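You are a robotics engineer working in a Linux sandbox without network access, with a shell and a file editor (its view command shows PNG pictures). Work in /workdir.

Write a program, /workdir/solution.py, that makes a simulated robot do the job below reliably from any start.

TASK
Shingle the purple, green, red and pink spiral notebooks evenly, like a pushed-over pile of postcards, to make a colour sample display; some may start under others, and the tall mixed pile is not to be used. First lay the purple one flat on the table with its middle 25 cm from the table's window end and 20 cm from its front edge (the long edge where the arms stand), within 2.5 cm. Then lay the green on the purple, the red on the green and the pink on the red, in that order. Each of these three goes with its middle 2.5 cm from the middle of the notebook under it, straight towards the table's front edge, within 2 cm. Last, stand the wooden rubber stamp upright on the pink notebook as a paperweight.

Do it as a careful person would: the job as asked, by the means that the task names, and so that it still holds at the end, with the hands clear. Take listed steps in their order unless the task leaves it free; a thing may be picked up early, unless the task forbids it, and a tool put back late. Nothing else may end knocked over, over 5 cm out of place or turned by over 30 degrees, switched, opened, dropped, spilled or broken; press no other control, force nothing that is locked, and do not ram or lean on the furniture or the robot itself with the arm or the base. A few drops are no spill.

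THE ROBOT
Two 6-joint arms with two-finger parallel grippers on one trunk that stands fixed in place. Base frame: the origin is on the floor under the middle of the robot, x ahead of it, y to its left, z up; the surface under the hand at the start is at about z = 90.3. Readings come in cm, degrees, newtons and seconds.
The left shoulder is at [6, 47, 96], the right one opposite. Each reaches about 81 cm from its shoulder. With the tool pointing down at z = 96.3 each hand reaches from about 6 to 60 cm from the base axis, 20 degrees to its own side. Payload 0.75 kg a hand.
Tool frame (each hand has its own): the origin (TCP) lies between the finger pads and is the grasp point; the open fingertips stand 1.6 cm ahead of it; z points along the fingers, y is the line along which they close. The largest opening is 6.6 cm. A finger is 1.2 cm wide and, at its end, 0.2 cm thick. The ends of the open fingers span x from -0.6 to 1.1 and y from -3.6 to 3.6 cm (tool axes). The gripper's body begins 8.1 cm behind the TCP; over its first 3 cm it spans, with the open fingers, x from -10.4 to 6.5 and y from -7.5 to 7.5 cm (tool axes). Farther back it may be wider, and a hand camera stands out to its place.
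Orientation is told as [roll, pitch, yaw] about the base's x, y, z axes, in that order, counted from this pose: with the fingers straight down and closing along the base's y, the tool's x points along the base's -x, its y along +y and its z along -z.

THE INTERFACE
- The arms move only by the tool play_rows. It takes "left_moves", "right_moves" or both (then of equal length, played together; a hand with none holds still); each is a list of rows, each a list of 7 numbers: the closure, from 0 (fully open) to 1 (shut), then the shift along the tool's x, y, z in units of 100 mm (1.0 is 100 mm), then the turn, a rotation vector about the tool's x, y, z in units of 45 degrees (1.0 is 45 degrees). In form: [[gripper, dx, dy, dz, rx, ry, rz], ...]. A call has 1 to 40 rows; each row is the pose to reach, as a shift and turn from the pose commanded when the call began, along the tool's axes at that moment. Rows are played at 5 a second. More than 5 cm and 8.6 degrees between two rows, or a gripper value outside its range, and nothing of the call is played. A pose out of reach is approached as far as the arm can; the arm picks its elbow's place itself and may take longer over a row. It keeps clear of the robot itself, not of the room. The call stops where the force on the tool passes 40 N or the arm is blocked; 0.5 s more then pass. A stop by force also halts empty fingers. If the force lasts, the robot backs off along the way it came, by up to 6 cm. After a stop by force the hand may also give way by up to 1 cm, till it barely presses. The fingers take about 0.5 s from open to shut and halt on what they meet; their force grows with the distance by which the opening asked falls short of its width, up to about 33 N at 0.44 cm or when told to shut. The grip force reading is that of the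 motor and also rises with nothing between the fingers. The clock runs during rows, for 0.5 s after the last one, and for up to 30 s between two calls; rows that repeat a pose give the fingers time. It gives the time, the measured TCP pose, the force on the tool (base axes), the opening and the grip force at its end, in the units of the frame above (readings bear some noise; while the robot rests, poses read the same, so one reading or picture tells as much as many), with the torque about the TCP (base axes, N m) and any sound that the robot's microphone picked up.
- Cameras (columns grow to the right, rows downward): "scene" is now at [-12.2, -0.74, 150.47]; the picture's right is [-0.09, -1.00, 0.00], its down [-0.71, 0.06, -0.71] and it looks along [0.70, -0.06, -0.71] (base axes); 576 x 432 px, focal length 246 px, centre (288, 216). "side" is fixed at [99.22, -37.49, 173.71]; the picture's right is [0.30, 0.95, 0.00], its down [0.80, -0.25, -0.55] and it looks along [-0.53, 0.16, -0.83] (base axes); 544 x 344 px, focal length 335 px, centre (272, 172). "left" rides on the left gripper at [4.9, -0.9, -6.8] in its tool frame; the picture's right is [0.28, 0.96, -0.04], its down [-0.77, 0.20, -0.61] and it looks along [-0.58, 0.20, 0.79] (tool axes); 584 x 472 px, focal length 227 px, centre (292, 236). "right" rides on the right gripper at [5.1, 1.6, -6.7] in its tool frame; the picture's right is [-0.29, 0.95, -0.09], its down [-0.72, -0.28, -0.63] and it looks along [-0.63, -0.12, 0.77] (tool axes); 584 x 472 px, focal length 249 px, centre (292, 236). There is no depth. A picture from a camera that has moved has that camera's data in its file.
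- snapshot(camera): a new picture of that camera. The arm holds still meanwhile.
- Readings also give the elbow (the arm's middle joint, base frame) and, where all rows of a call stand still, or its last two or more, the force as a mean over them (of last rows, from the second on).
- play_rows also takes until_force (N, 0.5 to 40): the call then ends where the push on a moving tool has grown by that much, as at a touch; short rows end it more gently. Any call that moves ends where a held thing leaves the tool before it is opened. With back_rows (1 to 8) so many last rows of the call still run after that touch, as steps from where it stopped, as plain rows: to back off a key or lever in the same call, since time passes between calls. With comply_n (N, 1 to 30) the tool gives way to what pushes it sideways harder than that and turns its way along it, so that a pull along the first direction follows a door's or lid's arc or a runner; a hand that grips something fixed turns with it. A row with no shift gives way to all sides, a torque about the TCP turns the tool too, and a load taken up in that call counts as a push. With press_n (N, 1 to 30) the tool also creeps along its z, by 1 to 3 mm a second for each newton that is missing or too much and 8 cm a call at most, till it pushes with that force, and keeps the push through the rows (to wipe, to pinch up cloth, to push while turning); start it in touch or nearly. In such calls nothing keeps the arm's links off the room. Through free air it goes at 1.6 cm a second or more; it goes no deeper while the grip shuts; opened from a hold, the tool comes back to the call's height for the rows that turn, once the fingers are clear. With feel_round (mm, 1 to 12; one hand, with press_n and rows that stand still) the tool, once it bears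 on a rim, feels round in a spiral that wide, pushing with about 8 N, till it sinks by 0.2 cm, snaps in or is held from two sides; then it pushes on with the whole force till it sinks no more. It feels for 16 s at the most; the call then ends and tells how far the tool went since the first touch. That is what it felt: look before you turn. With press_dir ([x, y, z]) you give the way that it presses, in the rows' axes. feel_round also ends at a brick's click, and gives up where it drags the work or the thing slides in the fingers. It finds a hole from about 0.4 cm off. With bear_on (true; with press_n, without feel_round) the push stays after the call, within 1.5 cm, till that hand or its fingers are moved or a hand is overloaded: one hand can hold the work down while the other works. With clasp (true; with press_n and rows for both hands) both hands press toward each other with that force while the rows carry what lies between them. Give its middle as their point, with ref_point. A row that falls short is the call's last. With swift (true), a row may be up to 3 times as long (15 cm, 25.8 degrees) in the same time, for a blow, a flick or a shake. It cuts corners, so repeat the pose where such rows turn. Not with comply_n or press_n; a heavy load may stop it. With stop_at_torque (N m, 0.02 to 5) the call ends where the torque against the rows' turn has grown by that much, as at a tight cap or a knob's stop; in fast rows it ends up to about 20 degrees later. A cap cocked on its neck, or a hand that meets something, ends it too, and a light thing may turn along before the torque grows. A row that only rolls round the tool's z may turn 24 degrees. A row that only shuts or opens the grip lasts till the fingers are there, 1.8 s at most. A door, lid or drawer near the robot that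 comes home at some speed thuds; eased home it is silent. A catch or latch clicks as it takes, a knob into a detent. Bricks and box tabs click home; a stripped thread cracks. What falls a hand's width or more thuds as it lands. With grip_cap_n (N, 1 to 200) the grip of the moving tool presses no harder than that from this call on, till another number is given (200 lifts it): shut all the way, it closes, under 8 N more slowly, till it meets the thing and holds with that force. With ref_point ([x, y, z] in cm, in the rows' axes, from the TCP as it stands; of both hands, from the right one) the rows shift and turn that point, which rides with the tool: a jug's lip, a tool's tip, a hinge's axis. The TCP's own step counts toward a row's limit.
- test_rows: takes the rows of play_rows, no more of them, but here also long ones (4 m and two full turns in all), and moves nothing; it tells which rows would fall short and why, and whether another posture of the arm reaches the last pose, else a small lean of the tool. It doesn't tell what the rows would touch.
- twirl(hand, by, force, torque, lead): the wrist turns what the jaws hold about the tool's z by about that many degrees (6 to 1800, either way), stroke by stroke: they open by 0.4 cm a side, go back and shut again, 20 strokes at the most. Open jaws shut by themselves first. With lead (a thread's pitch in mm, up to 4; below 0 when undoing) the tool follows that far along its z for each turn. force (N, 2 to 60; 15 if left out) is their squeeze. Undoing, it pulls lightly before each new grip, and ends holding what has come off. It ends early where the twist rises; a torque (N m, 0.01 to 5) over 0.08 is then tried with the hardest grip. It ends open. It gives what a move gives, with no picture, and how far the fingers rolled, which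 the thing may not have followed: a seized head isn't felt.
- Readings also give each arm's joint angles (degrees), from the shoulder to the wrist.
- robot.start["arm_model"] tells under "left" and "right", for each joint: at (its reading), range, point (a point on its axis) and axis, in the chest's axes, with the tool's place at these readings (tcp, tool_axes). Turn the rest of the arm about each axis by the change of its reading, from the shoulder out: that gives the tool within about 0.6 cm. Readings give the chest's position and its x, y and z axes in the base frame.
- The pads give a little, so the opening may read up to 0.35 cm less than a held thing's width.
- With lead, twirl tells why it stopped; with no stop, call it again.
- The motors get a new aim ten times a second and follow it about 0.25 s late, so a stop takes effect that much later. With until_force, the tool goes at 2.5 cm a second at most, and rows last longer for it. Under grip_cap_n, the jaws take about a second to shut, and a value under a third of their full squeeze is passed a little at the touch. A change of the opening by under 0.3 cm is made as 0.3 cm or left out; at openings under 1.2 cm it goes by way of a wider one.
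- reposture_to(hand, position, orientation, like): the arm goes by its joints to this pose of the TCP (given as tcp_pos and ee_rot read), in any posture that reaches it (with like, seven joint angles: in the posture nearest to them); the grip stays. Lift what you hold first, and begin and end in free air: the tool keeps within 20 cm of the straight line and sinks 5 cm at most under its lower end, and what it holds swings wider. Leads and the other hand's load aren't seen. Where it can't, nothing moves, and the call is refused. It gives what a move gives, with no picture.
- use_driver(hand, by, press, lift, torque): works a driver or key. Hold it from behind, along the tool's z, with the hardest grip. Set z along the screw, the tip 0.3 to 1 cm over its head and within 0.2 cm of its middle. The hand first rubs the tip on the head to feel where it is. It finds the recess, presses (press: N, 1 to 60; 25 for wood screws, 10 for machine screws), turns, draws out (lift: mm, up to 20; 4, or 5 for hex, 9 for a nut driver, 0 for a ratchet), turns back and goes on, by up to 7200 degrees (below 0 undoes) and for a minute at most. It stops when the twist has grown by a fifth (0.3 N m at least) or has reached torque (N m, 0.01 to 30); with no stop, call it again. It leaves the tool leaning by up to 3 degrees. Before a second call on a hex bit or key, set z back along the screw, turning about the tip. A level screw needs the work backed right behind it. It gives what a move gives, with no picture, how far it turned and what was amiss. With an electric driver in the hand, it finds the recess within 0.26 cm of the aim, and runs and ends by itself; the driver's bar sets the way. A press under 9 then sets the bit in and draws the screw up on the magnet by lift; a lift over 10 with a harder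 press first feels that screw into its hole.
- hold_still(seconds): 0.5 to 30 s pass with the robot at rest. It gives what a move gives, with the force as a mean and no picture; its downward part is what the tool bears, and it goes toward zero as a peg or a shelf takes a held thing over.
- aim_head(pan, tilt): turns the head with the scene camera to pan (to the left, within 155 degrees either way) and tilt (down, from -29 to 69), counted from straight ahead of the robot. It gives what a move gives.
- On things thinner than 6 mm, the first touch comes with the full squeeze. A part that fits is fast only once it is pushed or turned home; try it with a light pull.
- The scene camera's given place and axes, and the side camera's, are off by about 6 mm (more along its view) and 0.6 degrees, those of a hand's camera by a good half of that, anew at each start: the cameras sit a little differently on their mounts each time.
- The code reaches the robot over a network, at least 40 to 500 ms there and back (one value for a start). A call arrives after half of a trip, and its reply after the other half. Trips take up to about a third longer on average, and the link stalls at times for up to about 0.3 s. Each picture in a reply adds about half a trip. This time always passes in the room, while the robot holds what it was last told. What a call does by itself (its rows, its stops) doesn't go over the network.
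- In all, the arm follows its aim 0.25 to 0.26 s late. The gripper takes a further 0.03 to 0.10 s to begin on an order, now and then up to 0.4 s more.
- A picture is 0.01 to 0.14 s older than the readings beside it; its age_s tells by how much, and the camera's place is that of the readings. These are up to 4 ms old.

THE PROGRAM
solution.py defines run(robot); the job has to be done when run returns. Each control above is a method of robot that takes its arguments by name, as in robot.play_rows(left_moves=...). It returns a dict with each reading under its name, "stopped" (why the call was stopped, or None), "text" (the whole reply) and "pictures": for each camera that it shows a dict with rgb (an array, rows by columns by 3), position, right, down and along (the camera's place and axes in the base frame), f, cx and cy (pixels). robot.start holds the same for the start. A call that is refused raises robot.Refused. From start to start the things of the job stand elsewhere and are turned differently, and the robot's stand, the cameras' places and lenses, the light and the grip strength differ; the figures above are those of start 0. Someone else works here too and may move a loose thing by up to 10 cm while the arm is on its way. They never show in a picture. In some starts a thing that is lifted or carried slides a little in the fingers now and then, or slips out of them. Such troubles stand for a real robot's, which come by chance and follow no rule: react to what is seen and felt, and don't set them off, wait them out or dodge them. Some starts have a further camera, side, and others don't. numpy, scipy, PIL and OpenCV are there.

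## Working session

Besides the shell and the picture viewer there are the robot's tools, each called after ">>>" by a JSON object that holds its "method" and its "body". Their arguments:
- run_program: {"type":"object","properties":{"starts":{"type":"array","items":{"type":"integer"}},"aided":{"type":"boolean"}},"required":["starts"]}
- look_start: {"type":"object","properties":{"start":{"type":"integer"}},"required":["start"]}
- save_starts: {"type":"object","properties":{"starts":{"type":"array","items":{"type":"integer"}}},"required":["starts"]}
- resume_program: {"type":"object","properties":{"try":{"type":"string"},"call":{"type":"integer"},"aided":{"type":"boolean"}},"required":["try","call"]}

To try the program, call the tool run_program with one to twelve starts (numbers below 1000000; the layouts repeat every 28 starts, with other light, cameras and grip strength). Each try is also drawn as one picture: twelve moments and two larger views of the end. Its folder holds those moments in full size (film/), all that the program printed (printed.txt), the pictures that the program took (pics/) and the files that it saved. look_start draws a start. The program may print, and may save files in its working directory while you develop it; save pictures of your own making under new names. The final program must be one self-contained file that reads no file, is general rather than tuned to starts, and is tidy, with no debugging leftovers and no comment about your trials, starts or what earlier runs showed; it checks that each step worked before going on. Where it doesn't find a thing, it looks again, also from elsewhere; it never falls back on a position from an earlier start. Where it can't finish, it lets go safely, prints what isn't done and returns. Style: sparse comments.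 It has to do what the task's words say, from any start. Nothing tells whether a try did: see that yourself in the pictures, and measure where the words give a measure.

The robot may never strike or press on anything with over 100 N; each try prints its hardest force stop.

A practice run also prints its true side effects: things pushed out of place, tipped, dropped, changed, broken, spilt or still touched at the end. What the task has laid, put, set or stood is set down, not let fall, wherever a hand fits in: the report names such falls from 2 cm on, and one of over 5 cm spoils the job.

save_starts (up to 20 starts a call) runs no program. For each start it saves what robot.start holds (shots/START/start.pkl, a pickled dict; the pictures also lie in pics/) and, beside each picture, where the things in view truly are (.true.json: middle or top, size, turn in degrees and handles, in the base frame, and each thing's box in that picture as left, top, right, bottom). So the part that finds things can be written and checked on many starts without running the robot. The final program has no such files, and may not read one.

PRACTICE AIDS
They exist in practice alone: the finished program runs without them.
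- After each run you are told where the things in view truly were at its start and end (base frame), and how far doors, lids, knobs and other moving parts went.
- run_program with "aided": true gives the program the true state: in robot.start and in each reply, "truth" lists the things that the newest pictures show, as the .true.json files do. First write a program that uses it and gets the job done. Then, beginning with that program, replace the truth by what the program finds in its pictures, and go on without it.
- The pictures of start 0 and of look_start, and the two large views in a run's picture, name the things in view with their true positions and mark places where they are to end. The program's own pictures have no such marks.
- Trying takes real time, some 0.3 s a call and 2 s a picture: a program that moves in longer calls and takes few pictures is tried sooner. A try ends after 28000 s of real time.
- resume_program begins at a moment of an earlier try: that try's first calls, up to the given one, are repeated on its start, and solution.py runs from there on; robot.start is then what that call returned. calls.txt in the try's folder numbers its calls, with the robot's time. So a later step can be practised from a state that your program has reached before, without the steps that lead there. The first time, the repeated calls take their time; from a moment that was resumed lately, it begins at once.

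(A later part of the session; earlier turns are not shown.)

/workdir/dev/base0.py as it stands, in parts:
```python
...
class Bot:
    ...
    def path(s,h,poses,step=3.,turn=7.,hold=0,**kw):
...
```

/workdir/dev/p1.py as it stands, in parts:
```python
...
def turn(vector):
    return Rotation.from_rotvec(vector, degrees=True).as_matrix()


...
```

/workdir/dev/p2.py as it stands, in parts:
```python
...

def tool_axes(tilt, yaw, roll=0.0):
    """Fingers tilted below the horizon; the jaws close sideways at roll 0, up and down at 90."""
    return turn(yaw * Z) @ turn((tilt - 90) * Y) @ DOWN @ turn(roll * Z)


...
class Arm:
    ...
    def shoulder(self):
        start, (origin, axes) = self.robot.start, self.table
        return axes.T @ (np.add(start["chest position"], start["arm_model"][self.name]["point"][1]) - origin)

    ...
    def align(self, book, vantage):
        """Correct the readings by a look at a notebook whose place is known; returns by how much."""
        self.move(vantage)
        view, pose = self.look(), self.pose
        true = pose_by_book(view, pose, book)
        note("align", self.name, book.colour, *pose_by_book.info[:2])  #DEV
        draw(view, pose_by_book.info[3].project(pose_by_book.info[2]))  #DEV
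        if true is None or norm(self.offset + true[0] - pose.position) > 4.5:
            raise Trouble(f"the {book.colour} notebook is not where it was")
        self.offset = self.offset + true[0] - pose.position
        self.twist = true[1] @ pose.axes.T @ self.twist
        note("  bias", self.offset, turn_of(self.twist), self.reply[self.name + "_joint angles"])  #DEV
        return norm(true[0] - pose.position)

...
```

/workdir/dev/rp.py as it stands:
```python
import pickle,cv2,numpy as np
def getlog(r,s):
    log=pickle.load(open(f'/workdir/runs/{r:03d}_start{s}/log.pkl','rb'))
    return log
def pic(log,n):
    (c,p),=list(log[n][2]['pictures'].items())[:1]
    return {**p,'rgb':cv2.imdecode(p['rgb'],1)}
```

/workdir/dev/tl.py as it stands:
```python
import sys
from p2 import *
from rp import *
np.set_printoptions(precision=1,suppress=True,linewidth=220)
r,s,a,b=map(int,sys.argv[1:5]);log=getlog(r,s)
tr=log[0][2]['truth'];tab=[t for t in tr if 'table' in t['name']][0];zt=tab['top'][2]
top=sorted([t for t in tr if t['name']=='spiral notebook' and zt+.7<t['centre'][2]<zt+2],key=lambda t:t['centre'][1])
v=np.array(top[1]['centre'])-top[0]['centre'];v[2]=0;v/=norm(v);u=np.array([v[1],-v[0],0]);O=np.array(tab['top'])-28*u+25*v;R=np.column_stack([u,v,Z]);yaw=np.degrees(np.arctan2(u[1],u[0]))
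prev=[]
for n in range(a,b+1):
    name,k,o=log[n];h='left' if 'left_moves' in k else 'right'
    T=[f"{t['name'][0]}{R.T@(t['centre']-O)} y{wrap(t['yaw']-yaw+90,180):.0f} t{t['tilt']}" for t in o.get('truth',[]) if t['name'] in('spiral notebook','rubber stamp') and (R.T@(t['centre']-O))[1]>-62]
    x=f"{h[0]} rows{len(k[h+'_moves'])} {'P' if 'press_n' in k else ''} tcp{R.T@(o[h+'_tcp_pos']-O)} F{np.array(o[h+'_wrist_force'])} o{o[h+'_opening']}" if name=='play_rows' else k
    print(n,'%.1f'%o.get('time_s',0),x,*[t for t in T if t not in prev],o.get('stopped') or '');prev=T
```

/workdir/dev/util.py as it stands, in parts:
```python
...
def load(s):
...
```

```bash
cd /workdir/dev && grep -E "truth|locate|patch|TROUBLE|resid|miss|LOST|SOUND|STOP|NUDGED|unmoved" ../runs/014_start20/notes.txt | tr -s ' ' | sed -E 's/ \[[01]\.[0-9]* [01]\.[0-9]* [01]\.[0-9]* [01]\.[0-9 .]*\] err/ err/' | cut -c1-150 | awk '$1>=84 && $1<=215' | head -70
```

```text
92 135s truth s[ 18. -24. 1.1] y0 t0
92 135s locate green [ 18.09 -24.14 1.6 ] 0.14 err [ 0.09 -0.12 0.1 ] 0.12
92 135s miss green [-0.55 -0.5 0. ] 0.14
92 135s locate red [ 12.11 -11.28 1.6 ] -0.02 err [ 0.11 -0.03 0.1 ] -0.04
92 135s patch [ 19.92 -14.09 0.8 ] 1.2
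102 150s truth s[ 11. -11. 1.1] y0 t0 s[ 13.2 -10.9 0.3] y0 t0
102 150s locate green [ 18.1 -24.15 1.6 ] 0.15 err [ 0.09 -0.14 0.1 ] 0.13
102 150s miss green [-0.55 -0.49 0. ] 0.15
102 150s locate red [ 11.02 -11. 1.6 ] -0.01 err [ 0.06 -0.02 0.1 ] -0.03
102 150s patch [ 19.02 -13.41 0.8 ] 1.65
112 165s truth s[ 8.5 -10.6 1.1] y0 t0
112 165s locate green [ 18.08 -24.16 1.6 ] 0.11 err [ 0.08 -0.15 0.1 ] 0.09
112 165s miss green [-0.54 -0.48 0. ] 0.11
112 165s locate red [ 8.49 -10.57 1.6 ] 360.13 err [-0. 0. 0.1] 0.11
112 165s patch [ 17.47 -11.96 0.8 ] 4.08
122 181s truth s[ 3.2 -10.3 1.1] y0 t0 s[ 7.9 -10.6 0.3] y0 t0
122 181s locate green [ 18.08 -24.15 1.6 ] 0.31 err [ 0.08 -0.13 0.1 ] 0.29
122 181s miss green [-0.54 -0.49 0. ] 0.31
122 181s locate red [ 3.28 -10.26 1.6 ] 359.81 err [0.06 0.06 0.1 ] -0.21
125 186s unmoved red [ 3.3 -10.49 1.6 ] 357.35 err [ 0.08 -0.17 0.1 ] -2.67
135 198s truth s[ 3.2 -23.3 5.4] y1 t8
135 198s unmoved green [ 18.21 -24.14 1.6 ] 0.41 err [ 0.2 -0.13 0.1 ] 0.39
135 198s resid left [-0.09 0.66 0. ] 1.09
144 214s truth s[ 14.8 -23. 1.9] y1 t0
144 214s locate red [ 14.97 -23.09 2.4 ] 0.55 err [ 0.21 -0.09 0.1 ] -0.47
144 214s miss red [ 0.62 -1.05 0. ] 0.55
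157 229s NUDGED right tip [ 9.5 -23.15 1.52] F [-11.8 -16. -1.7] open 0.0
160 234s truth s[ 15.7 -23. 1.9] y0 t0
160 234s locate red [ 15.86 -23.12 2.4 ] -0.11 err [ 0.2 -0.13 0.1 ] -0.13
160 234s miss red [-0.27 -1.03 0. ] -0.11
160 234s locate pink [ 7.93 -10.98 0.8 ] 179.4 err [ 0.04 -0.43 0.1 ] -0.62
163 238s unmoved pink [ 7.92 -10.96 0.8 ] 179.19 err [ 0.04 -0.41 0.1 ] -0.83
173 251s truth s[ 2.6 -10.1 0.3] y0 t0
173 251s locate red [ 15.87 -23.13 2.4 ] -0.0 err [ 0.21 -0.13 0.1 ] -0.02
173 251s miss red [-0.29 -1.02 0. ] -0.0
173 251s locate pink [ 2.68 -10.46 0.8 ] 179.02 err [ 0.1 -0.36 0.1 ] -1.0
176 256s unmoved pink [ 2.8 -10.63 0.8 ] 180.46 err [ 0.21 -0.54 0.1 ] 0.44
186 268s truth s[ 3.8 -21.6 5.7] y2 t11
186 268s unmoved red [ 15.92 -23.17 2.4 ] 0.65 err [ 0.26 -0.17 0.1 ] 0.63
186 268s resid left [0.28 0.78 0. ] 1.55
199 287s truth s[ 18.4 -24. 1.1] y1 t0 s[ 15.2 -23.1 1.9] y1 t0 s[ 12.5 -21.5 2.7] y4 t0
199 287s locate pink [ 12.59 -22.06 3.2 ] 186.29 err [ 0.13 -0.58 0.1 ] 2.27
199 287s miss pink [ 0.79 -1.07 0. ] 6.29
202 291s unmoved pink [ 12.56 -22.13 3.2 ] 184.51 err [ 0.11 -0.65 0.1 ] 0.49
215 304s NUDGED left tip [ 7.4 -22.09 2.27] F [-12.1 14. -2.8] open 0.0
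```

```bash
cd /workdir/dev && grep -E "truth|locate|patch|TROUBLE|resid|miss|LOST|SOUND|STOP|NUDGED" ../runs/014_start23/notes.txt | tr -s ' ' | sed -E 's/ \[[01]\.[0-9]* [01]\.[0-9]* [01]\.[0-9]* [01]\.[0-9 .]*\] err/ err/' | cut -c1-150 > /tmp/n23.txt; n=$(grep -n STOPPED /tmp/n23.txt | cut -d: -f1); sed -n "$((n-6)),$((n+50))p" /tmp/n23.txt
```

```text
204 351s truth s[ 3. -11.7 1.1] y-0 t0 s[ 6.2 -11.2 0.3] y-0 t0
204 351s locate green [ 17.78 -25.34 1.6 ] 0.39 err [-0.61 -0.01 0.4 ] -1.19
204 351s miss green [0.4 0.13 0. ] 0.39
204 351s locate red [ 2.94 -11.75 1.6 ] -0.72 err [-0.06 -0.04 0.1 ] -0.29
216 371s truth s[ 3.5 -25. 4.1] y-0 t10
216 371s resid right [0.12 0.04 0. ] 1.41
217 374s STOPPED stopped in row 8 (right hand): the held thing left the tool; the commanded pose is now the measured one
217 374s TROUBLE the right arm stopped: stopped in row 8 (right hand): the held thing left the tool; the commanded pose is now the measured one
220 380s truth s[ 15.4 -25.1 1.4] y3 t5
220 380s locate red [ 14.49 -25.12 2.4 ] 1.47 err [-0.91 -0.02 0.6 ] -1.1
220 380s miss red [ 0.8 -0.22 0. ] 1.47
233 398s NUDGED right tip [ 9.34 -25.12 1.69] F [-12.1 -9.6 -2.8] open 0.0
236 402s locate red [ 14.48 -25.12 2.4 ] 1.43 err [-0.92 -0.02 0.6 ] -1.14
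236 402s miss red [ 0.8 -0.22 0. ] 1.43
250 420s NUDGED right tip [ 9.35 -25.05 1.64] F [-11.7 -9.4 -3.6] open 0.0
253 425s locate red [ 14.5 -25.12 2.4 ] 1.33 err [-0.9 -0.02 0.6 ] -1.25
253 425s miss red [ 0.79 -0.22 0. ] 1.33
267 443s NUDGED right tip [ 9.43 -25.1 1.6 ] F [-12. -9.7 -1.5] open 0.0
270 448s locate red [ 14.55 -25.1 2.4 ] 1.62 err [-0.95 0.01 0.6 ] -0.96
270 448s miss red [ 0.73 -0.24 0. ] 1.62
284 466s NUDGED right tip [ 9.56 -25.1 1.59] F [-12.5 -10.1 -1.7] open 0.0
287 471s truth s[ 15.7 -25.1 1.4] y3 t5
287 471s locate red [ 14.85 -25.15 2.4 ] 0.94 err [-0.85 -0.04 0.6 ] -1.64
287 471s miss red [ 0.43 -0.2 0. ] 0.94
287 471s locate pink [ 6.09 -11.56 0.8 ] -0.35 err [-0.11 -0.32 0.1 ] 0.07
296 488s truth s[ 2.9 -11.6 0.3] y-0 t0
296 488s locate red [ 14.85 -25.14 2.4 ] 1.12 err [-0.84 -0.03 0.6 ] -1.46
296 488s miss red [ 0.43 -0.2 0. ] 1.12
296 488s locate pink [ 2.89 -11.97 0.8 ] 180.8 err [-0.01 -0.36 0.1 ] 1.22
308 508s truth s[ 3.6 -24.7 5.2] y-1 t10
308 508s resid right [ 0.38 -0.27 0. ] -1.19
318 527s truth s[ 12.4 -25. 1.9] y2 t5
318 527s locate pink [ 11.3 -25.14 3.2 ] 181.09 err [-1.1 -0.16 0.9 ] -0.49
318 527s miss pink [1.05 0. 0. ] 1.09
331 544s NUDGED right tip [ 6.27 -25.17 2.49] F [-11.3 -9.5 -3. ] open 0.0
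334 549s locate pink [ 11.3 -25.13 3.2 ] 181.44 err [-1.1 -0.14 0.9 ] -0.14
334 549s miss pink [ 1.06 -0.01 0. ] 1.44
348 567s NUDGED right tip [ 6.57 -25.06 2.48] F [-10.8 -10.3 -2.3] open 0.0
351 572s truth s[ 12.7 -25. 1.9] y1 t5
351 572s locate pink [ 11.51 -25.18 3.2 ] 180.15 err [-1.19 -0.19 0.9 ] -0.42
351 572s miss pink [0.85 0.04 0. ] 0.15
365 590s NUDGED right tip [ 6.47 -25.21 2.27] F [-10.8 -10. -1.3] open 0.0
368 595s locate pink [ 11.71 -25.16 3.2 ] 180.71 err [-1.09 -0.18 0.8 ] 0.13
368 595s miss pink [0.65 0.02 0. ] 0.71
382 613s NUDGED right tip [ 6.73 -25.11 2.32] F [-11.2 -9.7 -1. ] open 0.0
385 618s locate pink [ 11.75 -25.18 3.2 ] 179.9 err [-1.15 -0.19 0.8 ] -0.68
385 618s miss pink [0.61 0.04 0. ] -0.1
399 636s NUDGED right tip [ 6.84 -25.03 2.49] F [-10.6 -10.5 -2.2] open 0.0
402 641s truth s[ 13.1 -25. 2. ] y1 t5
402 641s locate pink [ 11.94 -25.1 3.2 ] 181.18 err [-1.16 -0.11 0.8 ] 0.61
402 641s miss pink [ 0.42 -0.04 0. ] 1.18
417 663s truth r[ 37.3 -34.2 8.2] y48 t0
427 682s truth r[ 14. -25.1 6.4] y69 t5
```

```bash
cd /workdir/dev && cat > nn.sh <<'E'
#!/bin/bash
# nn.sh run start from to
grep -E "truth|locate|TROUBLE|resid|miss|LOST|SOUND|NUDGED|TWIST${5:+|$5}" /workdir/runs/$(printf %03d $1)_start$2/notes.txt | tr -s ' ' | sed -E 's/ \[[01]\.[0-9]* [01]\.[0-9]* [01]\.[0-9]* [01]\.[0-9 .]*\] err/ err/' | cut -c1-150 | awk -v a=$3 -v b=$4 '$1>=a && $1<=b'
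E
chmod +x nn.sh; ./nn.sh 14 20 216 330 | grep -v "miss" | head -40; echo ======; ./nn.sh 14 23 30 150 | head -40
```

```text
218 309s truth s[ 13.4 -21.4 2.7] y4 t0
218 309s locate pink [ 13.75 -21.93 3.2 ] 186.07 err [ 0.31 -0.58 0.1 ] 2.05
232 324s NUDGED left tip [ 13.78 -19.4 2.44] F [-13.5 13.9 -1.7] open 0.0
235 329s truth s[ 13.7 -20.6 2.7] y5 t0
235 329s locate pink [ 13.78 -21.07 3.2 ] 5.08 err [ 0.12 -0.45 0.1 ] 0.06
251 346s NUDGED left tip [ 13.77 -19.56 2.4 ] F [-12.6 16.2 -2.8] open 0.0
252 348s SOUND ['heard: thud']
254 351s truth s[ 18.7 -22.7 1.1] y5 t0 s[ 15.6 -20.5 1.9] y9 t0 s[ 14.7 -20.4 2.7] y22 t0
254 351s locate pink [ 14.88 -20.88 3.2 ] 201.95 err [ 0.15 -0.49 0.1 ] -0.07
271 369s NUDGED left tip [ 14.82 -19.68 2.44] F [-11.9 15.8 -0.5] open 0.0
272 372s SOUND ['heard: thud']
274 374s truth s[ 18.6 -22.2 1.1] y2 t0 s[ 15.7 -19.8 1.9] y5 t0 s[ 14.4 -21. 2.7] y15 t0
274 374s locate pink [ 14.6 -21.52 3.2 ] 196.09 err [ 0.19 -0.48 0.1 ] 1.07
290 392s NUDGED left tip [ 14.59 -19.69 2.43] F [-12.6 15. -0.5] open 0.0
291 394s SOUND ['heard: thud']
293 397s truth s[ 20.1 -24.7 0.3] y3 t0 s[ 18.7 -21.9 1.4] y3 t15 s[ 15.6 -18.6 1.3] y3 t15 s[ 14.2 -21.3 2.8] y14 t15
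293 397s locate pink [ 14.73 -21.77 3.2 ] 15.83 err [ 0.49 -0.52 -0. ] 1.81
295 401s TROUBLE the pink notebook is not where it was
298 405s locate pink [ 14.75 -21.74 3.2 ] 15.66 err [ 0.51 -0.49 -0. ] 1.64
317 424s NUDGED left tip [ 14.68 -20.07 2.29] F [-12. 10.7 1.3] open 0.0
320 429s truth s[ 15.6 -17. 1.1] y3 t12 s[ 14.2 -19.6 2.5] y14 t12
320 429s locate pink [ 14.39 -19.99 3.2 ] 14.51 err [ 0.14 -0.35 0.3 ] 0.49
======
35 54s truth s[ 4.8 -39.1 1.1] y1 t0 s[ 8.4 -38.4 0.3] y-0 t0
35 54s locate purple [ 4.85 -39.33 1.6 ] 0.2 err [ 0.05 -0.2 0.1 ] -0.38
45 71s truth s[ 2.4 -39.2 1.1] y-0 t0 s[ 6.1 -38.5 0.3] y-1 t0
45 71s locate purple [ 2.44 -39.45 1.6 ] -1.82 err [ 0.04 -0.24 0.1 ] -1.4
55 88s truth s[ 3.9 -25.2 3.2] y2 t13
55 88s resid right [0.31 0.55 0. ] 2.17
65 107s truth s[ 19.9 -25. 0.3] y4 t0
65 107s locate purple [ 19.8 -25.22 0.8 ] 3.55 err [-0.1 -0.18 0.1 ] -0.03
65 107s miss purple [0.2 0.22 0. ] 3.55
65 107s locate green [ 6.02 -38.74 0.8 ] -1.28 err [-0.08 -0.21 0.1 ] 0.15
75 124s truth s[ 2.4 -38.8 0.3] y-1 t0
75 124s locate purple [ 19.81 -25.2 0.8 ] 3.65 err [-0.09 -0.16 0.1 ] 0.08
75 124s miss purple [0.19 0.2 0. ] 3.65
75 124s locate green [ 2.42 -39.02 0.8 ] -1.63 err [ 0.03 -0.21 0.1 ] -0.21
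83 139s truth s[ 3.3 -25.3 3.1] y1 t11
83 139s resid right [-0.23 0.37 0. ] 0.76
93 158s truth s[ 28.3 -25.4 0.3] y1 t0 s[ 15.9 -25.2 0.3] y1 t0
93 158s locate purple [ 28.43 -25.56 0.8 ] 0.9 err [ 0.13 -0.15 0.1 ] 0.32
103 178s truth s[ 2.5 -34.5 0.3] y1 t0
103 178s locate purple [ 28.24 -25.57 0.8 ] 0.77 err [-0.05 -0.17 0.1 ] 0.2
113 199s truth s[ 2.3 -25.7 0.3] y1 t0
113 199s locate purple [ 2.27 -25.88 0.8 ] 1.46 err [-0.02 -0.17 0.1 ] 0.89
123 215s truth s[ 3.2 -24.7 3.7] y-0 t10
123 215s resid right [0.07 0.14 0. ] 0.09
132 233s truth s[ 20.8 -25. 0.3] y3 t0
132 233s locate purple [ 20.68 -25.21 0.8 ] 3.05 err [-0.12 -0.17 0.1 ] 0.47
132 233s miss purple [-0.68 0.21 0. ] 3.05
132 233s locate green [ 2.5 -34.7 0.8] 0.71 err [-0.03 -0.19 0.1 ] 0.13
140 248s resid right [-0.07 0.44 0. ] -0.17
```

```bash
cd /workdir/dev && python3 -c "
from rp import *
log=getlog(14,20);m=log[0][2]['arm_model']['left']
for k,v in m.items(): print(k,np.round(v,2).tolist())
"
cat > t28.py <<'E'
from p2 import *
from rp import *
import glob,re,sys,pickle,os
np.set_printoptions(precision=2,suppress=True,linewidth=220)
def data():
    D=[]
    for d in sorted(glob.glob('../runs/01[1-4]*')):
        r,s=map(int,re.findall(r'\d+',d));log=getlog(r,s);ev=[];fr=None;down=None
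        for l in open(d+'/notes.txt'):
            V=[np.array(x.split(),float) for x in re.findall(r'\[([-\d\. e]*)\]',l)];n=int(l.split()[0])
            if ' table ' in l:
                new=V[0],turn(V[1])
                if fr: ev=[(e[0],e[1],e[2],e[3]+np.r_[new[1].T@(new[0]-fr[0]),0,0,0]) for e in ev]
                fr=new
            if ' align ' in l: h=l.split()[3]
            if ' bias ' in l: ev.append(('a',h,V[2],np.r_[V[0],V[1]]))
            if ' carried ' in l: cq=log[n][2][h+'_joint angles']
            if ' resid ' in l: ev.append(('r',h,cq,np.r_[V[0],0,0,float(l.split()[-1])]))
            if 's under ' in l: ev.append(('u',h,log[n][2][h+'_joint angles'],np.zeros(6)))
            if 's down ' in l: down=log[n][2][h+'_joint angles']
            if ' miss ' in l and down is not None: ev.append(('m',h,down,np.r_[-V[0],0,0,float(l.split()[-1])]));down=None
            if 'TROUBLE' in l and s in(17,23): break
            if (r,s)==(14,20) and n>200 or (r,s)==(14,23) and n>80: break
        D.append((r,s,fr,log[0][2]['arm_model'],ev))
    return D
if not os.path.exists('/tmp/D.pkl'): pickle.dump(data(),open('/tmp/D.pkl','wb'))
D=pickle.load(open('/tmp/D.pkl','rb'))
def jac(m,q,R):
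    P,A=np.array(m['point']+[m['tcp']],float),np.array(m['axis'],float);T=np.array(m['tool_axes'],float)
    for i,a in enumerate(np.subtract(q,m['at'])):
        S=turn(a*A[i]);P[i:]=(P[i:]-P[i])@S.T+P[i];A[i:]=A[i:]@S.T;T=T@S.T
    A=A@R;P=P@R;T=T@R
    return np.block([[np.radians(np.cross(A,P[-1]-P[:-1])).T,np.eye(3),np.radians(np.cross(T,np.array([-5,0,6.8])@T)).T],[A.T,np.zeros((3,3)),T.T]])
def ev(sj,sb,sm,np_,nr,show=False):
    E=[];M=[]
    for r,s,fr,model,evs in D:
        st={h:[np.zeros(13),np.diag(np.r_[np.ones(7)*sj*[1,1,0,1,1,1,1],[sb]*3,[sm]*3]**2),None,None,None] for h in model}
        for k,h,q,z in evs:
            S=st[h];J=jac(model[h],q,fr[1])
            if k=='a':
                side=abs(q[4])>30
                if S[2] is not None: E.append(np.r_[side and not S[4],z-S[2],z-J@S[0]])
                S[4]=S[4] or side
                K=S[1]@J.T@np.linalg.inv(J@S[1]@J.T+np.diag(np.r_[[np_]*3,[nr]*3]**2));S[0]=S[0]+K@(z-J@S[0]);S[1]=S[1]-K@J@S[1];S[2]=z;S[3]=J@S[0]
            elif k=='u': u=J@S[0]
            else:
                b=J@S[0]-u;pred=b[1]+np.radians(b[5])*6
                if k=='r': res=z;rp=pred
                elif r>11:
                    tw=res[5] if abs(res[5])>3 else 0;ry=res[1]-4.7*np.radians(tw)
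                    M.append([z[1]+(0.7*ry if r>13 else 0),ry,rp,pred,z[0],b[0],z[5],b[5],b[2]])
                    if show and (h=='left' or s in (20,22)): print(r,s,h,np.array(M[-1]))
    E=np.array(E);M=np.array(M);rms=lambda x:np.sqrt((x**2).mean(0))
    print((sj,sb,sm,np_,nr),'first side',rms(E[E[:,0]==1][:,1:]),'\n    rest',rms(E[E[:,0]==0][:,1:]))
    print('    y raw %.2f resid %.2f model %.2f both %.2f | x raw %.2f model %.2f | yaw %.2f %.2f | dz %.2f'%(M[:,0].std(),(M[:,0]-.7*M[:,1]).std(),(M[:,0]-M[:,3]).std(),(M[:,0]-M[:,3]-.7*(M[:,1]-M[:,2])).std(),M[:,4].std(),(M[:,4]-M[:,5]).std(),M[:,6].std(),(M[:,6]-M[:,7]).std(),M[:,8].std()))
ev(2,.5,.5,.15,.4,1);ev(2,.5,1.5,.15,.4);ev(2,.5,.5,.3,.3)
E
python3 t28.py
```

```text
at [60.73, 20.12, 0.01, 58.76, 0.03, 101.97, 60.66]
range [[-175.0, 175.0], [-104.0, 70.0], [0.0, 0.0], [2.0, 178.0], [-175.0, 175.0], [-105.0, 126.0], [-175.0, 175.0]]
point [[6.0, 47.0, -4.81], [6.0, 47.0, 0.0], [6.0, 47.0, 0.0], [13.78, 33.12, 26.12], [23.37, 16.0, 29.98], [28.17, 7.44, 31.91], [28.09, 7.57, 21.43]]
axis [[0.0, 0.0, -1.0], [0.87, 0.49, 0.0], [0.0, 0.0, 0.0], [0.87, 0.49, 0.0], [-0.48, 0.86, -0.19], [0.87, 0.49, -0.0], [0.01, -0.01, 1.0]]
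13 20 right [ 0.81  0.54  0.35  0.72  0.12 -0.24  0.62  1.14 -0.28]
13 20 right [ 0.96  0.63  0.41  0.77  0.21 -0.25 -0.7   1.25 -0.31]
13 22 right [ 0.64  0.47  0.41  0.48 -0.25  0.01 -1.87  1.24 -0.45]
13 22 right [ 0.85  0.46  0.43  0.63  0.37 -0.07 -1.06  1.36 -0.53]
13 22 right [ 0.19 -0.26 -0.3  -0.12 -0.46 -0.51  2.42 -0.41  0.13]
13 22 right [ 0.04 -0.26 -0.19 -0.   -0.25 -0.46  0.16 -0.25  0.11]
14 18 left [ 0.73 -0.03 -0.11 -0.26 -1.4  -0.42 -0.63  0.6   0.74]
14 18 left [ 0.19 -0.   -0.04 -0.13  0.11 -0.29  0.07  0.67  0.75]
14 20 right [ 0.8   0.63  0.21  0.46  0.02 -0.06  1.78  1.01 -0.2 ]
14 20 right [ 0.88  0.54  0.25  0.53  0.55 -0.14  0.14  1.03 -0.25]
14 20 left [ 1.51  0.66  0.81  1.59 -0.62  0.04  0.55  3.48 -0.1 ]
14 20 left [ 1.62  0.78  0.75  1.47 -0.79  0.05  6.29  3.51  0.09]
14 22 right [ 0.57  0.3   0.42  0.59 -0.12 -0.1  -0.07  1.21 -0.49]
14 22 right [ 0.75  0.38  0.43  0.67 -0.57 -0.06 -2.04  1.31 -0.54]
14 22 right [-0.06 -0.46 -0.34 -0.18 -0.17 -0.44  0.74 -0.58  0.2 ]
14 22 right [ 0.24 -0.17 -0.21 -0.   -0.65 -0.48  1.16 -0.26  0.11]
(2, 0.5, 0.5, 0.15, 0.4) first side [0.55 0.95 0.76 2.38 1.55 1.79 0.47 0.28 0.25 1.28 0.57 1.  ] 
    rest [0.43 0.54 0.49 1.36 0.99 1.31 0.2  0.21 0.13 0.35 0.36 0.55]
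    y raw 0.49 resid 0.37 model 0.30 both 0.28 | x raw 0.51 model 0.46 | yaw 1.67 1.86 | dz 0.28
(2, 0.5, 1.5, 0.15, 0.4) first side [0.55 0.95 0.76 2.38 1.55 1.79 0.43 0.41 0.31 1.13 0.63 0.89] 
    rest [0.43 0.54 0.49 1.36 0.99 1.31 0.2  0.21 0.13 0.34 0.36 0.56]
    y raw 0.49 resid 0.37 model 0.32 both 0.30 | x raw 0.51 model 0.47 | yaw 1.67 1.85 | dz 0.28
(2, 0.5, 0.5, 0.3, 0.3) first side [0.55 0.95 0.76 2.38 1.55 1.79 0.46 0.29 0.26 1.29 0.59 0.94] 
    rest [0.43 0.54 0.49 1.36 0.99 1.31 0.21 0.21 0.13 0.34 0.35 0.56]
    y raw 0.49 resid 0.37 model 0.31 both 0.26 | x raw 0.51 model 0.45 | yaw 1.67 1.86 | dz 0.28Traceback (most recent call last):
  File "<string>", line 4, in <module>
    for k,v in m.items(): print(k,np.round(v,2).tolist())
                                  ~~~~~~~~^^^^^
    return _wrapfunc(a, 'round', decimals=decimals, out=out)
    return _wrapit(obj, method, *args, **kwds)
    result = getattr(arr, method)(*args, **kwds)
numpy._core._exceptions._UFuncOutputCastingError: Cannot cast ufunc 'multiply' output from dtype('float64') to dtype('bool') with casting rule 'same_kind'
```

```bash
cd /workdir/dev && python3 - <<'E'
s=open('t28.py').read()
s=s.replace("def ev(sj,sb,sm,np_,nr,show=False):","def ev(sj,sb,sm,np_,nr,qp=0,qr=0,drop=0,show=False):")
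s=s.replace("for k,h,q,z in evs:","for k,h,q,z in evs[drop:]:")
s=s.replace("                K=S[1]","                S[1]=S[1]+np.diag(np.r_[[0]*7,[qp]*3,[qr]*3]**2)\n                K=S[1]")
s=s.replace("print((sj,sb,sm,np_,nr),","print((sj,sb,sm,np_,nr,qp,qr,drop),")
s=s[:s.index("ev(2,.5,.5,.15,.4,1)")]+"""
ev(2,.5,.5,.15,.4,0,0,1);ev(2,.5,.5,.05,.2,.15,.2,1);ev(2,.5,.5,.05,.3,.2,0,1)
j0=jac
def jac(m,q,R): return np.c_[j0(m,q,R)[:,:7],np.eye(6)]
ev(2,.5,.5,.05,.2,.15,.2,1);ev(2,.5,.5,.0,.0,.2,.3,1);ev(2,.5,.0,.1,.4,.15,0,1);ev(2,.5,.0,.15,.4,0,0,1)
"""
open('t28.py','w').write(s)
E
python3 t28.py; python3 tl.py 14 23 80 91 | sed -E 's/ s\[ 12\. .*//' ; grep -E "^(7[6-9]|8[0-9]|13[3-9]|14[0-9]) .* (bias|under|shut|carried|down)" ../runs/014_start23/notes.txt | cut -c1-130
```

```text
(2, 0.5, 0.5, 0.15, 0.4, 0, 0, 1) first side [0.55 0.95 0.76 2.38 1.55 1.79 0.47 0.25 0.26 1.45 0.64 0.94] 
    rest [0.44 0.55 0.51 1.42 1.03 1.37 0.19 0.17 0.14 0.34 0.37 0.56]
    y raw 0.49 resid 0.37 model 0.29 both 0.26 | x raw 0.51 model 0.45 | yaw 1.67 1.87 | dz 0.28
(2, 0.5, 0.5, 0.05, 0.2, 0.15, 0.2, 1) first side [0.55 0.95 0.76 2.38 1.55 1.79 0.45 0.25 0.28 1.39 0.64 0.92] 
    rest [0.44 0.55 0.51 1.42 1.03 1.37 0.23 0.15 0.18 0.27 0.38 0.56]
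    y raw 0.49 resid 0.37 model 0.31 both 0.26 | x raw 0.51 model 0.46 | yaw 1.67 1.87 | dz 0.29
(2, 0.5, 0.5, 0.05, 0.3, 0.2, 0, 1) first side [0.55 0.95 0.76 2.38 1.55 1.79 0.45 0.26 0.29 1.41 0.63 0.92] 
    rest [0.44 0.55 0.51 1.42 1.03 1.37 0.22 0.15 0.18 0.32 0.36 0.57]
    y raw 0.49 resid 0.37 model 0.31 both 0.26 | x raw 0.51 model 0.45 | yaw 1.67 1.87 | dz 0.28
(2, 0.5, 0.5, 0.05, 0.2, 0.15, 0.2, 1) first side [0.55 0.95 0.76 2.38 1.55 1.79 0.44 0.25 0.26 1.24 0.52 0.86] 
    rest [0.44 0.55 0.51 1.42 1.03 1.37 0.22 0.16 0.18 0.25 0.35 0.58]
    y raw 0.49 resid 0.37 model 0.29 both 0.25 | x raw 0.51 model 0.45 | yaw 1.67 1.92 | dz 0.31
(2, 0.5, 0.5, 0.0, 0.0, 0.2, 0.3, 1) first side [0.55 0.95 0.76 2.38 1.55 1.79 0.44 0.25 0.26 1.24 0.48 0.85] 
    rest [0.44 0.55 0.51 1.42 1.03 1.37 0.23 0.16 0.18 0.28 0.35 0.65]
    y raw 0.49 resid 0.37 model 0.28 both 0.25 | x raw 0.51 model 0.45 | yaw 1.67 1.92 | dz 0.31
(2, 0.5, 0.0, 0.1, 0.4, 0.15, 0, 1) first side [0.55 0.95 0.76 2.38 1.55 1.79 0.47 0.3  0.29 1.52 0.62 1.  ] 
    rest [0.44 0.55 0.51 1.42 1.03 1.37 0.22 0.15 0.18 0.35 0.38 0.54]
    y raw 0.49 resid 0.37 model 0.30 both 0.25 | x raw 0.51 model 0.45 | yaw 1.67 1.90 | dz 0.28
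(2, 0.5, 0.0, 0.15, 0.4, 0, 0, 1) first side [0.55 0.95 0.76 2.38 1.55 1.79 0.48 0.29 0.28 1.56 0.64 1.02] 
    rest [0.44 0.55 0.51 1.42 1.03 1.37 0.2  0.17 0.15 0.36 0.38 0.55]
    y raw 0.49 resid 0.37 model 0.29 both 0.25 | x raw 0.51 model 0.45 | yaw 1.67 1.90 | dz 0.28
80 133.7 r rows3  tcp[ -2.9 -39.2   1.3] F[-2.4  3.   2.9] o4.96 s[ 19.9 -25.    0.3] y4 t0 s[  2.4 -38.8   0.3] y-1 t0
81 136.1 r rows7  tcp[ -3.2 -39.4   3.1] F[  3.4   5.6 -10.4] o0.72 s[  2.3 -38.8   1.6] y-1 t11 
82 139.3 r rows12  tcp[ -2.2 -26.1   4.4] F[  0.7 -12.8   3.5] o0.72 s[  3.3 -25.4   3.1] y1 t11 
83 0.0 {'camera': 'scene'} s[  3.3 -25.3   3.1] y1 t11 
84 142.7 r rows10  tcp[ 10.9 -26.4   6.2] F[-3.  -2.1 -8.7] o0.72 s[ 27.7 -25.4   0.3] y-0 t0 s[ 15.9 -25.7   3.5] y1 t26 
85 143.7 r rows1  tcp[ 11.4 -25.9   7.8] F[-2.6 -0.7 -9.2] o0.72 s[ 16.4 -25.1   5.2] y1 t25 
86 144.7 r rows1  tcp[ 11.5 -25.6   8.2] F[ 3.5 10.5 -0.3] o0.72 s[ 16.6 -24.8   5.6] y1 t24 
87 145.9 r rows1  tcp[ 11.3 -25.8   7.8] F[3.3 1.9 4.5] o0.72 s[ 16.3 -24.9   5.2] y1 t24 
88 147.0 r rows1  tcp[ 11.2 -25.8   7.1] F[1.8 2.4 4.6] o0.72 s[ 16.3 -24.9   4.5] y1 t25 
89 150.9 r rows13  tcp[ 13.  -26.3   3.8] F[ -9.5 -11.2  -0.3] o6.6 s[ 28.3 -25.4   0.3] y1 t0 s[ 15.9 -25.3   1.3] y1 t9 
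90 153.1 r rows7  tcp[ 10.5 -26.    3.5] F[12.3 11.8 -0.5] o6.54 s[ 15.9 -25.2   0.3] y1 t0 
91 154.5 r rows2  tcp[  7.4 -26.    6.7] F[ 3.   2.1 -6.9] o6.6 
77 129s   bias [-0.97  0.82 -0.27] [ 0.58 -0.44  1.83] [ 99.5 -24.1   0.  149.2 -63.8  83.8  38.1]
80 134s under right tip [ -1.46 -38.87   0.88] F [-2.4  3.   2.9] open 4.96
81 136s shut right tip [ -1.77 -38.99   2.61] F [  3.4   5.6 -10.4] open 0.72
82 139s carried right tip [ -0.69 -25.71   4.05] F [  0.7 -12.8   3.5] open 0.72
88 147s down right tip [ 12.6  -25.34   6.34] F [1.8 2.4 4.6] open 0.72
134 238s   bias [-1.03  0.81 -0.25] [ 0.74 -0.38  2.36] [ 96.5 -16.    0.  143.9 -64.6  81.4  37.4]
137 243s under right tip [ -1.3  -34.76   1.12] F [1.1 7.1 3.6] open 4.96
138 245s shut right tip [ -1.9  -34.97   2.5 ] F [ 2.2  3.9 -6.9] open 0.72
139 248s carried right tip [ -0.86 -25.76   4.05] F [  0.6 -12.5   3.1] open 0.69
146 256s down right tip [ 13.54 -25.55   6.27] F [0.5 2.5 4.5] open 0.69
```

```bash
cd /workdir/dev && python3 tl.py 14 20 219 253 | sed -E 's/ r\[.*//' | cut -c1-170 | tail -33; grep -E "^(22[0-9]|23[0-9]) .*(bias|aim)" ../runs/014_start20/notes.txt
```

```text
221 315.1 l rows6  tcp[ 13.  -14.3   7.1] F[ 2.5 -3.3  6.8] o0.0 
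222 315.9 l rows1  tcp[ 12.9 -14.1   6.5] F[ 2.6 -3.3  6.4] o0.0 
223 316.8 l rows1  tcp[ 12.9 -14.1   6. ] F[-4.8  5.9  0.8] o0.0 
224 317.6 l rows1  tcp[ 12.6 -14.5   5.5] F[-12.5  11.7  -1.6] o0.0 
225 318.4 l rows1  tcp[ 12.8 -14.9   5.7] F[-11.9  13.3  -1.5] o0.0 
226 319.2 l rows1  tcp[ 13.  -15.3   5.8] F[-0.1  1.3  4.6] o0.0 
227 320.0 l rows1  tcp[ 12.7 -15.4   4.9] F[-13.1  13.2  -3.3] o0.0 
228 320.8 l rows1  tcp[ 12.8 -16.2   5.4] F[-12.6  13.6  -2.6] o0.0 
229 321.7 l rows1  tcp[ 12.8 -16.6   5.4] F[-11.5  13.4  -0.6] o0.0 
230 322.6 l rows1  tcp[ 12.9 -17.1   5.4] F[-12.5  14.5  -1.7] o0.0 s[ 13.5 -21.9   2.7] y3 t0 
231 323.5 l rows1  tcp[ 12.9 -17.7   5.4] F[-13.   14.9  -2.9] o0.0 s[ 18.4 -24.1   1.1] y1 t0 s[ 13.5 -22.5   2.7] y4 t0 
232 324.3 l rows1  tcp[ 12.9 -18.1   5.4] F[-13.5  13.9  -1.7] o0.0 s[ 13.5 -22.9   2.7] y4 t0 
233 326.4 l rows7  tcp[ 12.8 -15.4   7.4] F[-2.2  1.4 -8.4] o0.0 s[ 13.7 -20.6   2.7] y5 t0 
234 329.0 l rows10  tcp[-6.5 15.7 24.1] F[ 8.3 -3.2  8. ] o6.6 
235 0.0 {'camera': 'scene'} 
236 333.0 l rows9  tcp[  8.2 -15.3  18.9] F[-10.5  13.3  -7.7] o6.6 
237 0.0 {'camera': 'left'} 
238 335.2 l rows6  tcp[ 13.  -13.7   7.2] F[ 2.5 -3.3  6.2] o0.0 
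239 336.1 l rows1  tcp[ 12.9 -13.6   6.5] F[-1.7  1.5  2.2] o0.0 
240 336.9 l rows1  tcp[ 12.8 -13.8   6.1] F[-1.1  2.6  4.3] o0.0 
241 337.7 l rows1  tcp[ 12.8 -13.9   5.8] F[-5.1  6.5  1.5] o0.0 
242 338.6 l rows1  tcp[ 12.7 -14.3   5.5] F[-4.2  6.3  2.2] o0.0 
243 339.5 l rows1  tcp[ 12.8 -14.5   5.2] F[-9.9 10.7 -1.5] o0.0 
244 340.3 l rows1  tcp[ 12.8 -15.1   5.4] F[-12.8  14.1  -3.3] o0.0 
245 341.1 l rows1  tcp[ 12.8 -15.6   5.3] F[-12.6  13.   -2.9] o0.0 
246 342.0 l rows1  tcp[ 12.9 -16.1   5.4] F[-12.7  14.3  -2.7] o0.0 s[ 13.7 -20.8   2.7] y6 t0 
247 342.8 l rows1  tcp[ 12.8 -16.7   5.4] F[-12.8  14.9  -3. ] o0.0 s[ 15.2 -23.2   1.9] y1 t0 s[ 13.8 -21.3   2.7] y9 t0 
248 343.6 l rows1  tcp[ 12.9 -16.9   5.4] F[-12.5  15.   -2.6] o0.0 s[ 15.3 -23.1   1.9] y1 t0 s[ 14.  -21.6   2.7] y10 t0 
249 344.4 l rows1  tcp[ 12.9 -17.6   5.4] F[-13.8  14.5  -2.2] o0.0 s[ 15.3 -23.1   1.9] y2 t0 s[ 14.2 -22.2   2.7] y12 t0 
250 345.3 l rows1  tcp[ 12.8 -18.1   5.4] F[-12.9  16.1  -2.3] o0.0 s[ 18.4 -24.1   1.1] y2 t0 s[ 14.2 -22.7   2.7] y14 t0 
251 346.1 l rows1  tcp[ 12.9 -18.6   5.4] F[-12.6  16.2  -2.8] o0.0 s[ 15.3 -23.2   1.9] y2 t0 s[ 14.4 -23.1   2.7] y16 t0 
252 348.3 l rows8  tcp[ 12.7 -14.9   7.2] F[-0.6  1.5 -8.1] o0.0 s[ 18.7 -22.7   1.1] y5 t0 s[ 15.6 -20.5   1.9] y9 t0 s[ 14.7 -20.4   2.7] y22 t0 
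253 351.0 l rows10  tcp[-6.8 16.3 24.5] F[ 8.9 -2.7  8.1] o6.57 
220 313s   bias [ 0.52 -0.79 -1.54] [ 6.35 -3.09  2.34] [47.5 14.6  0.  71.6  9.2 67.5 -5.5]
232 324s   aim [ 13.75 -19.43   2.4 ]
237 333s   bias [ 0.54 -0.49 -1.53] [ 6.34 -3.13 -0.52] [47.8 12.9  0.  73.6  9.2 67.3 -5.8]
```

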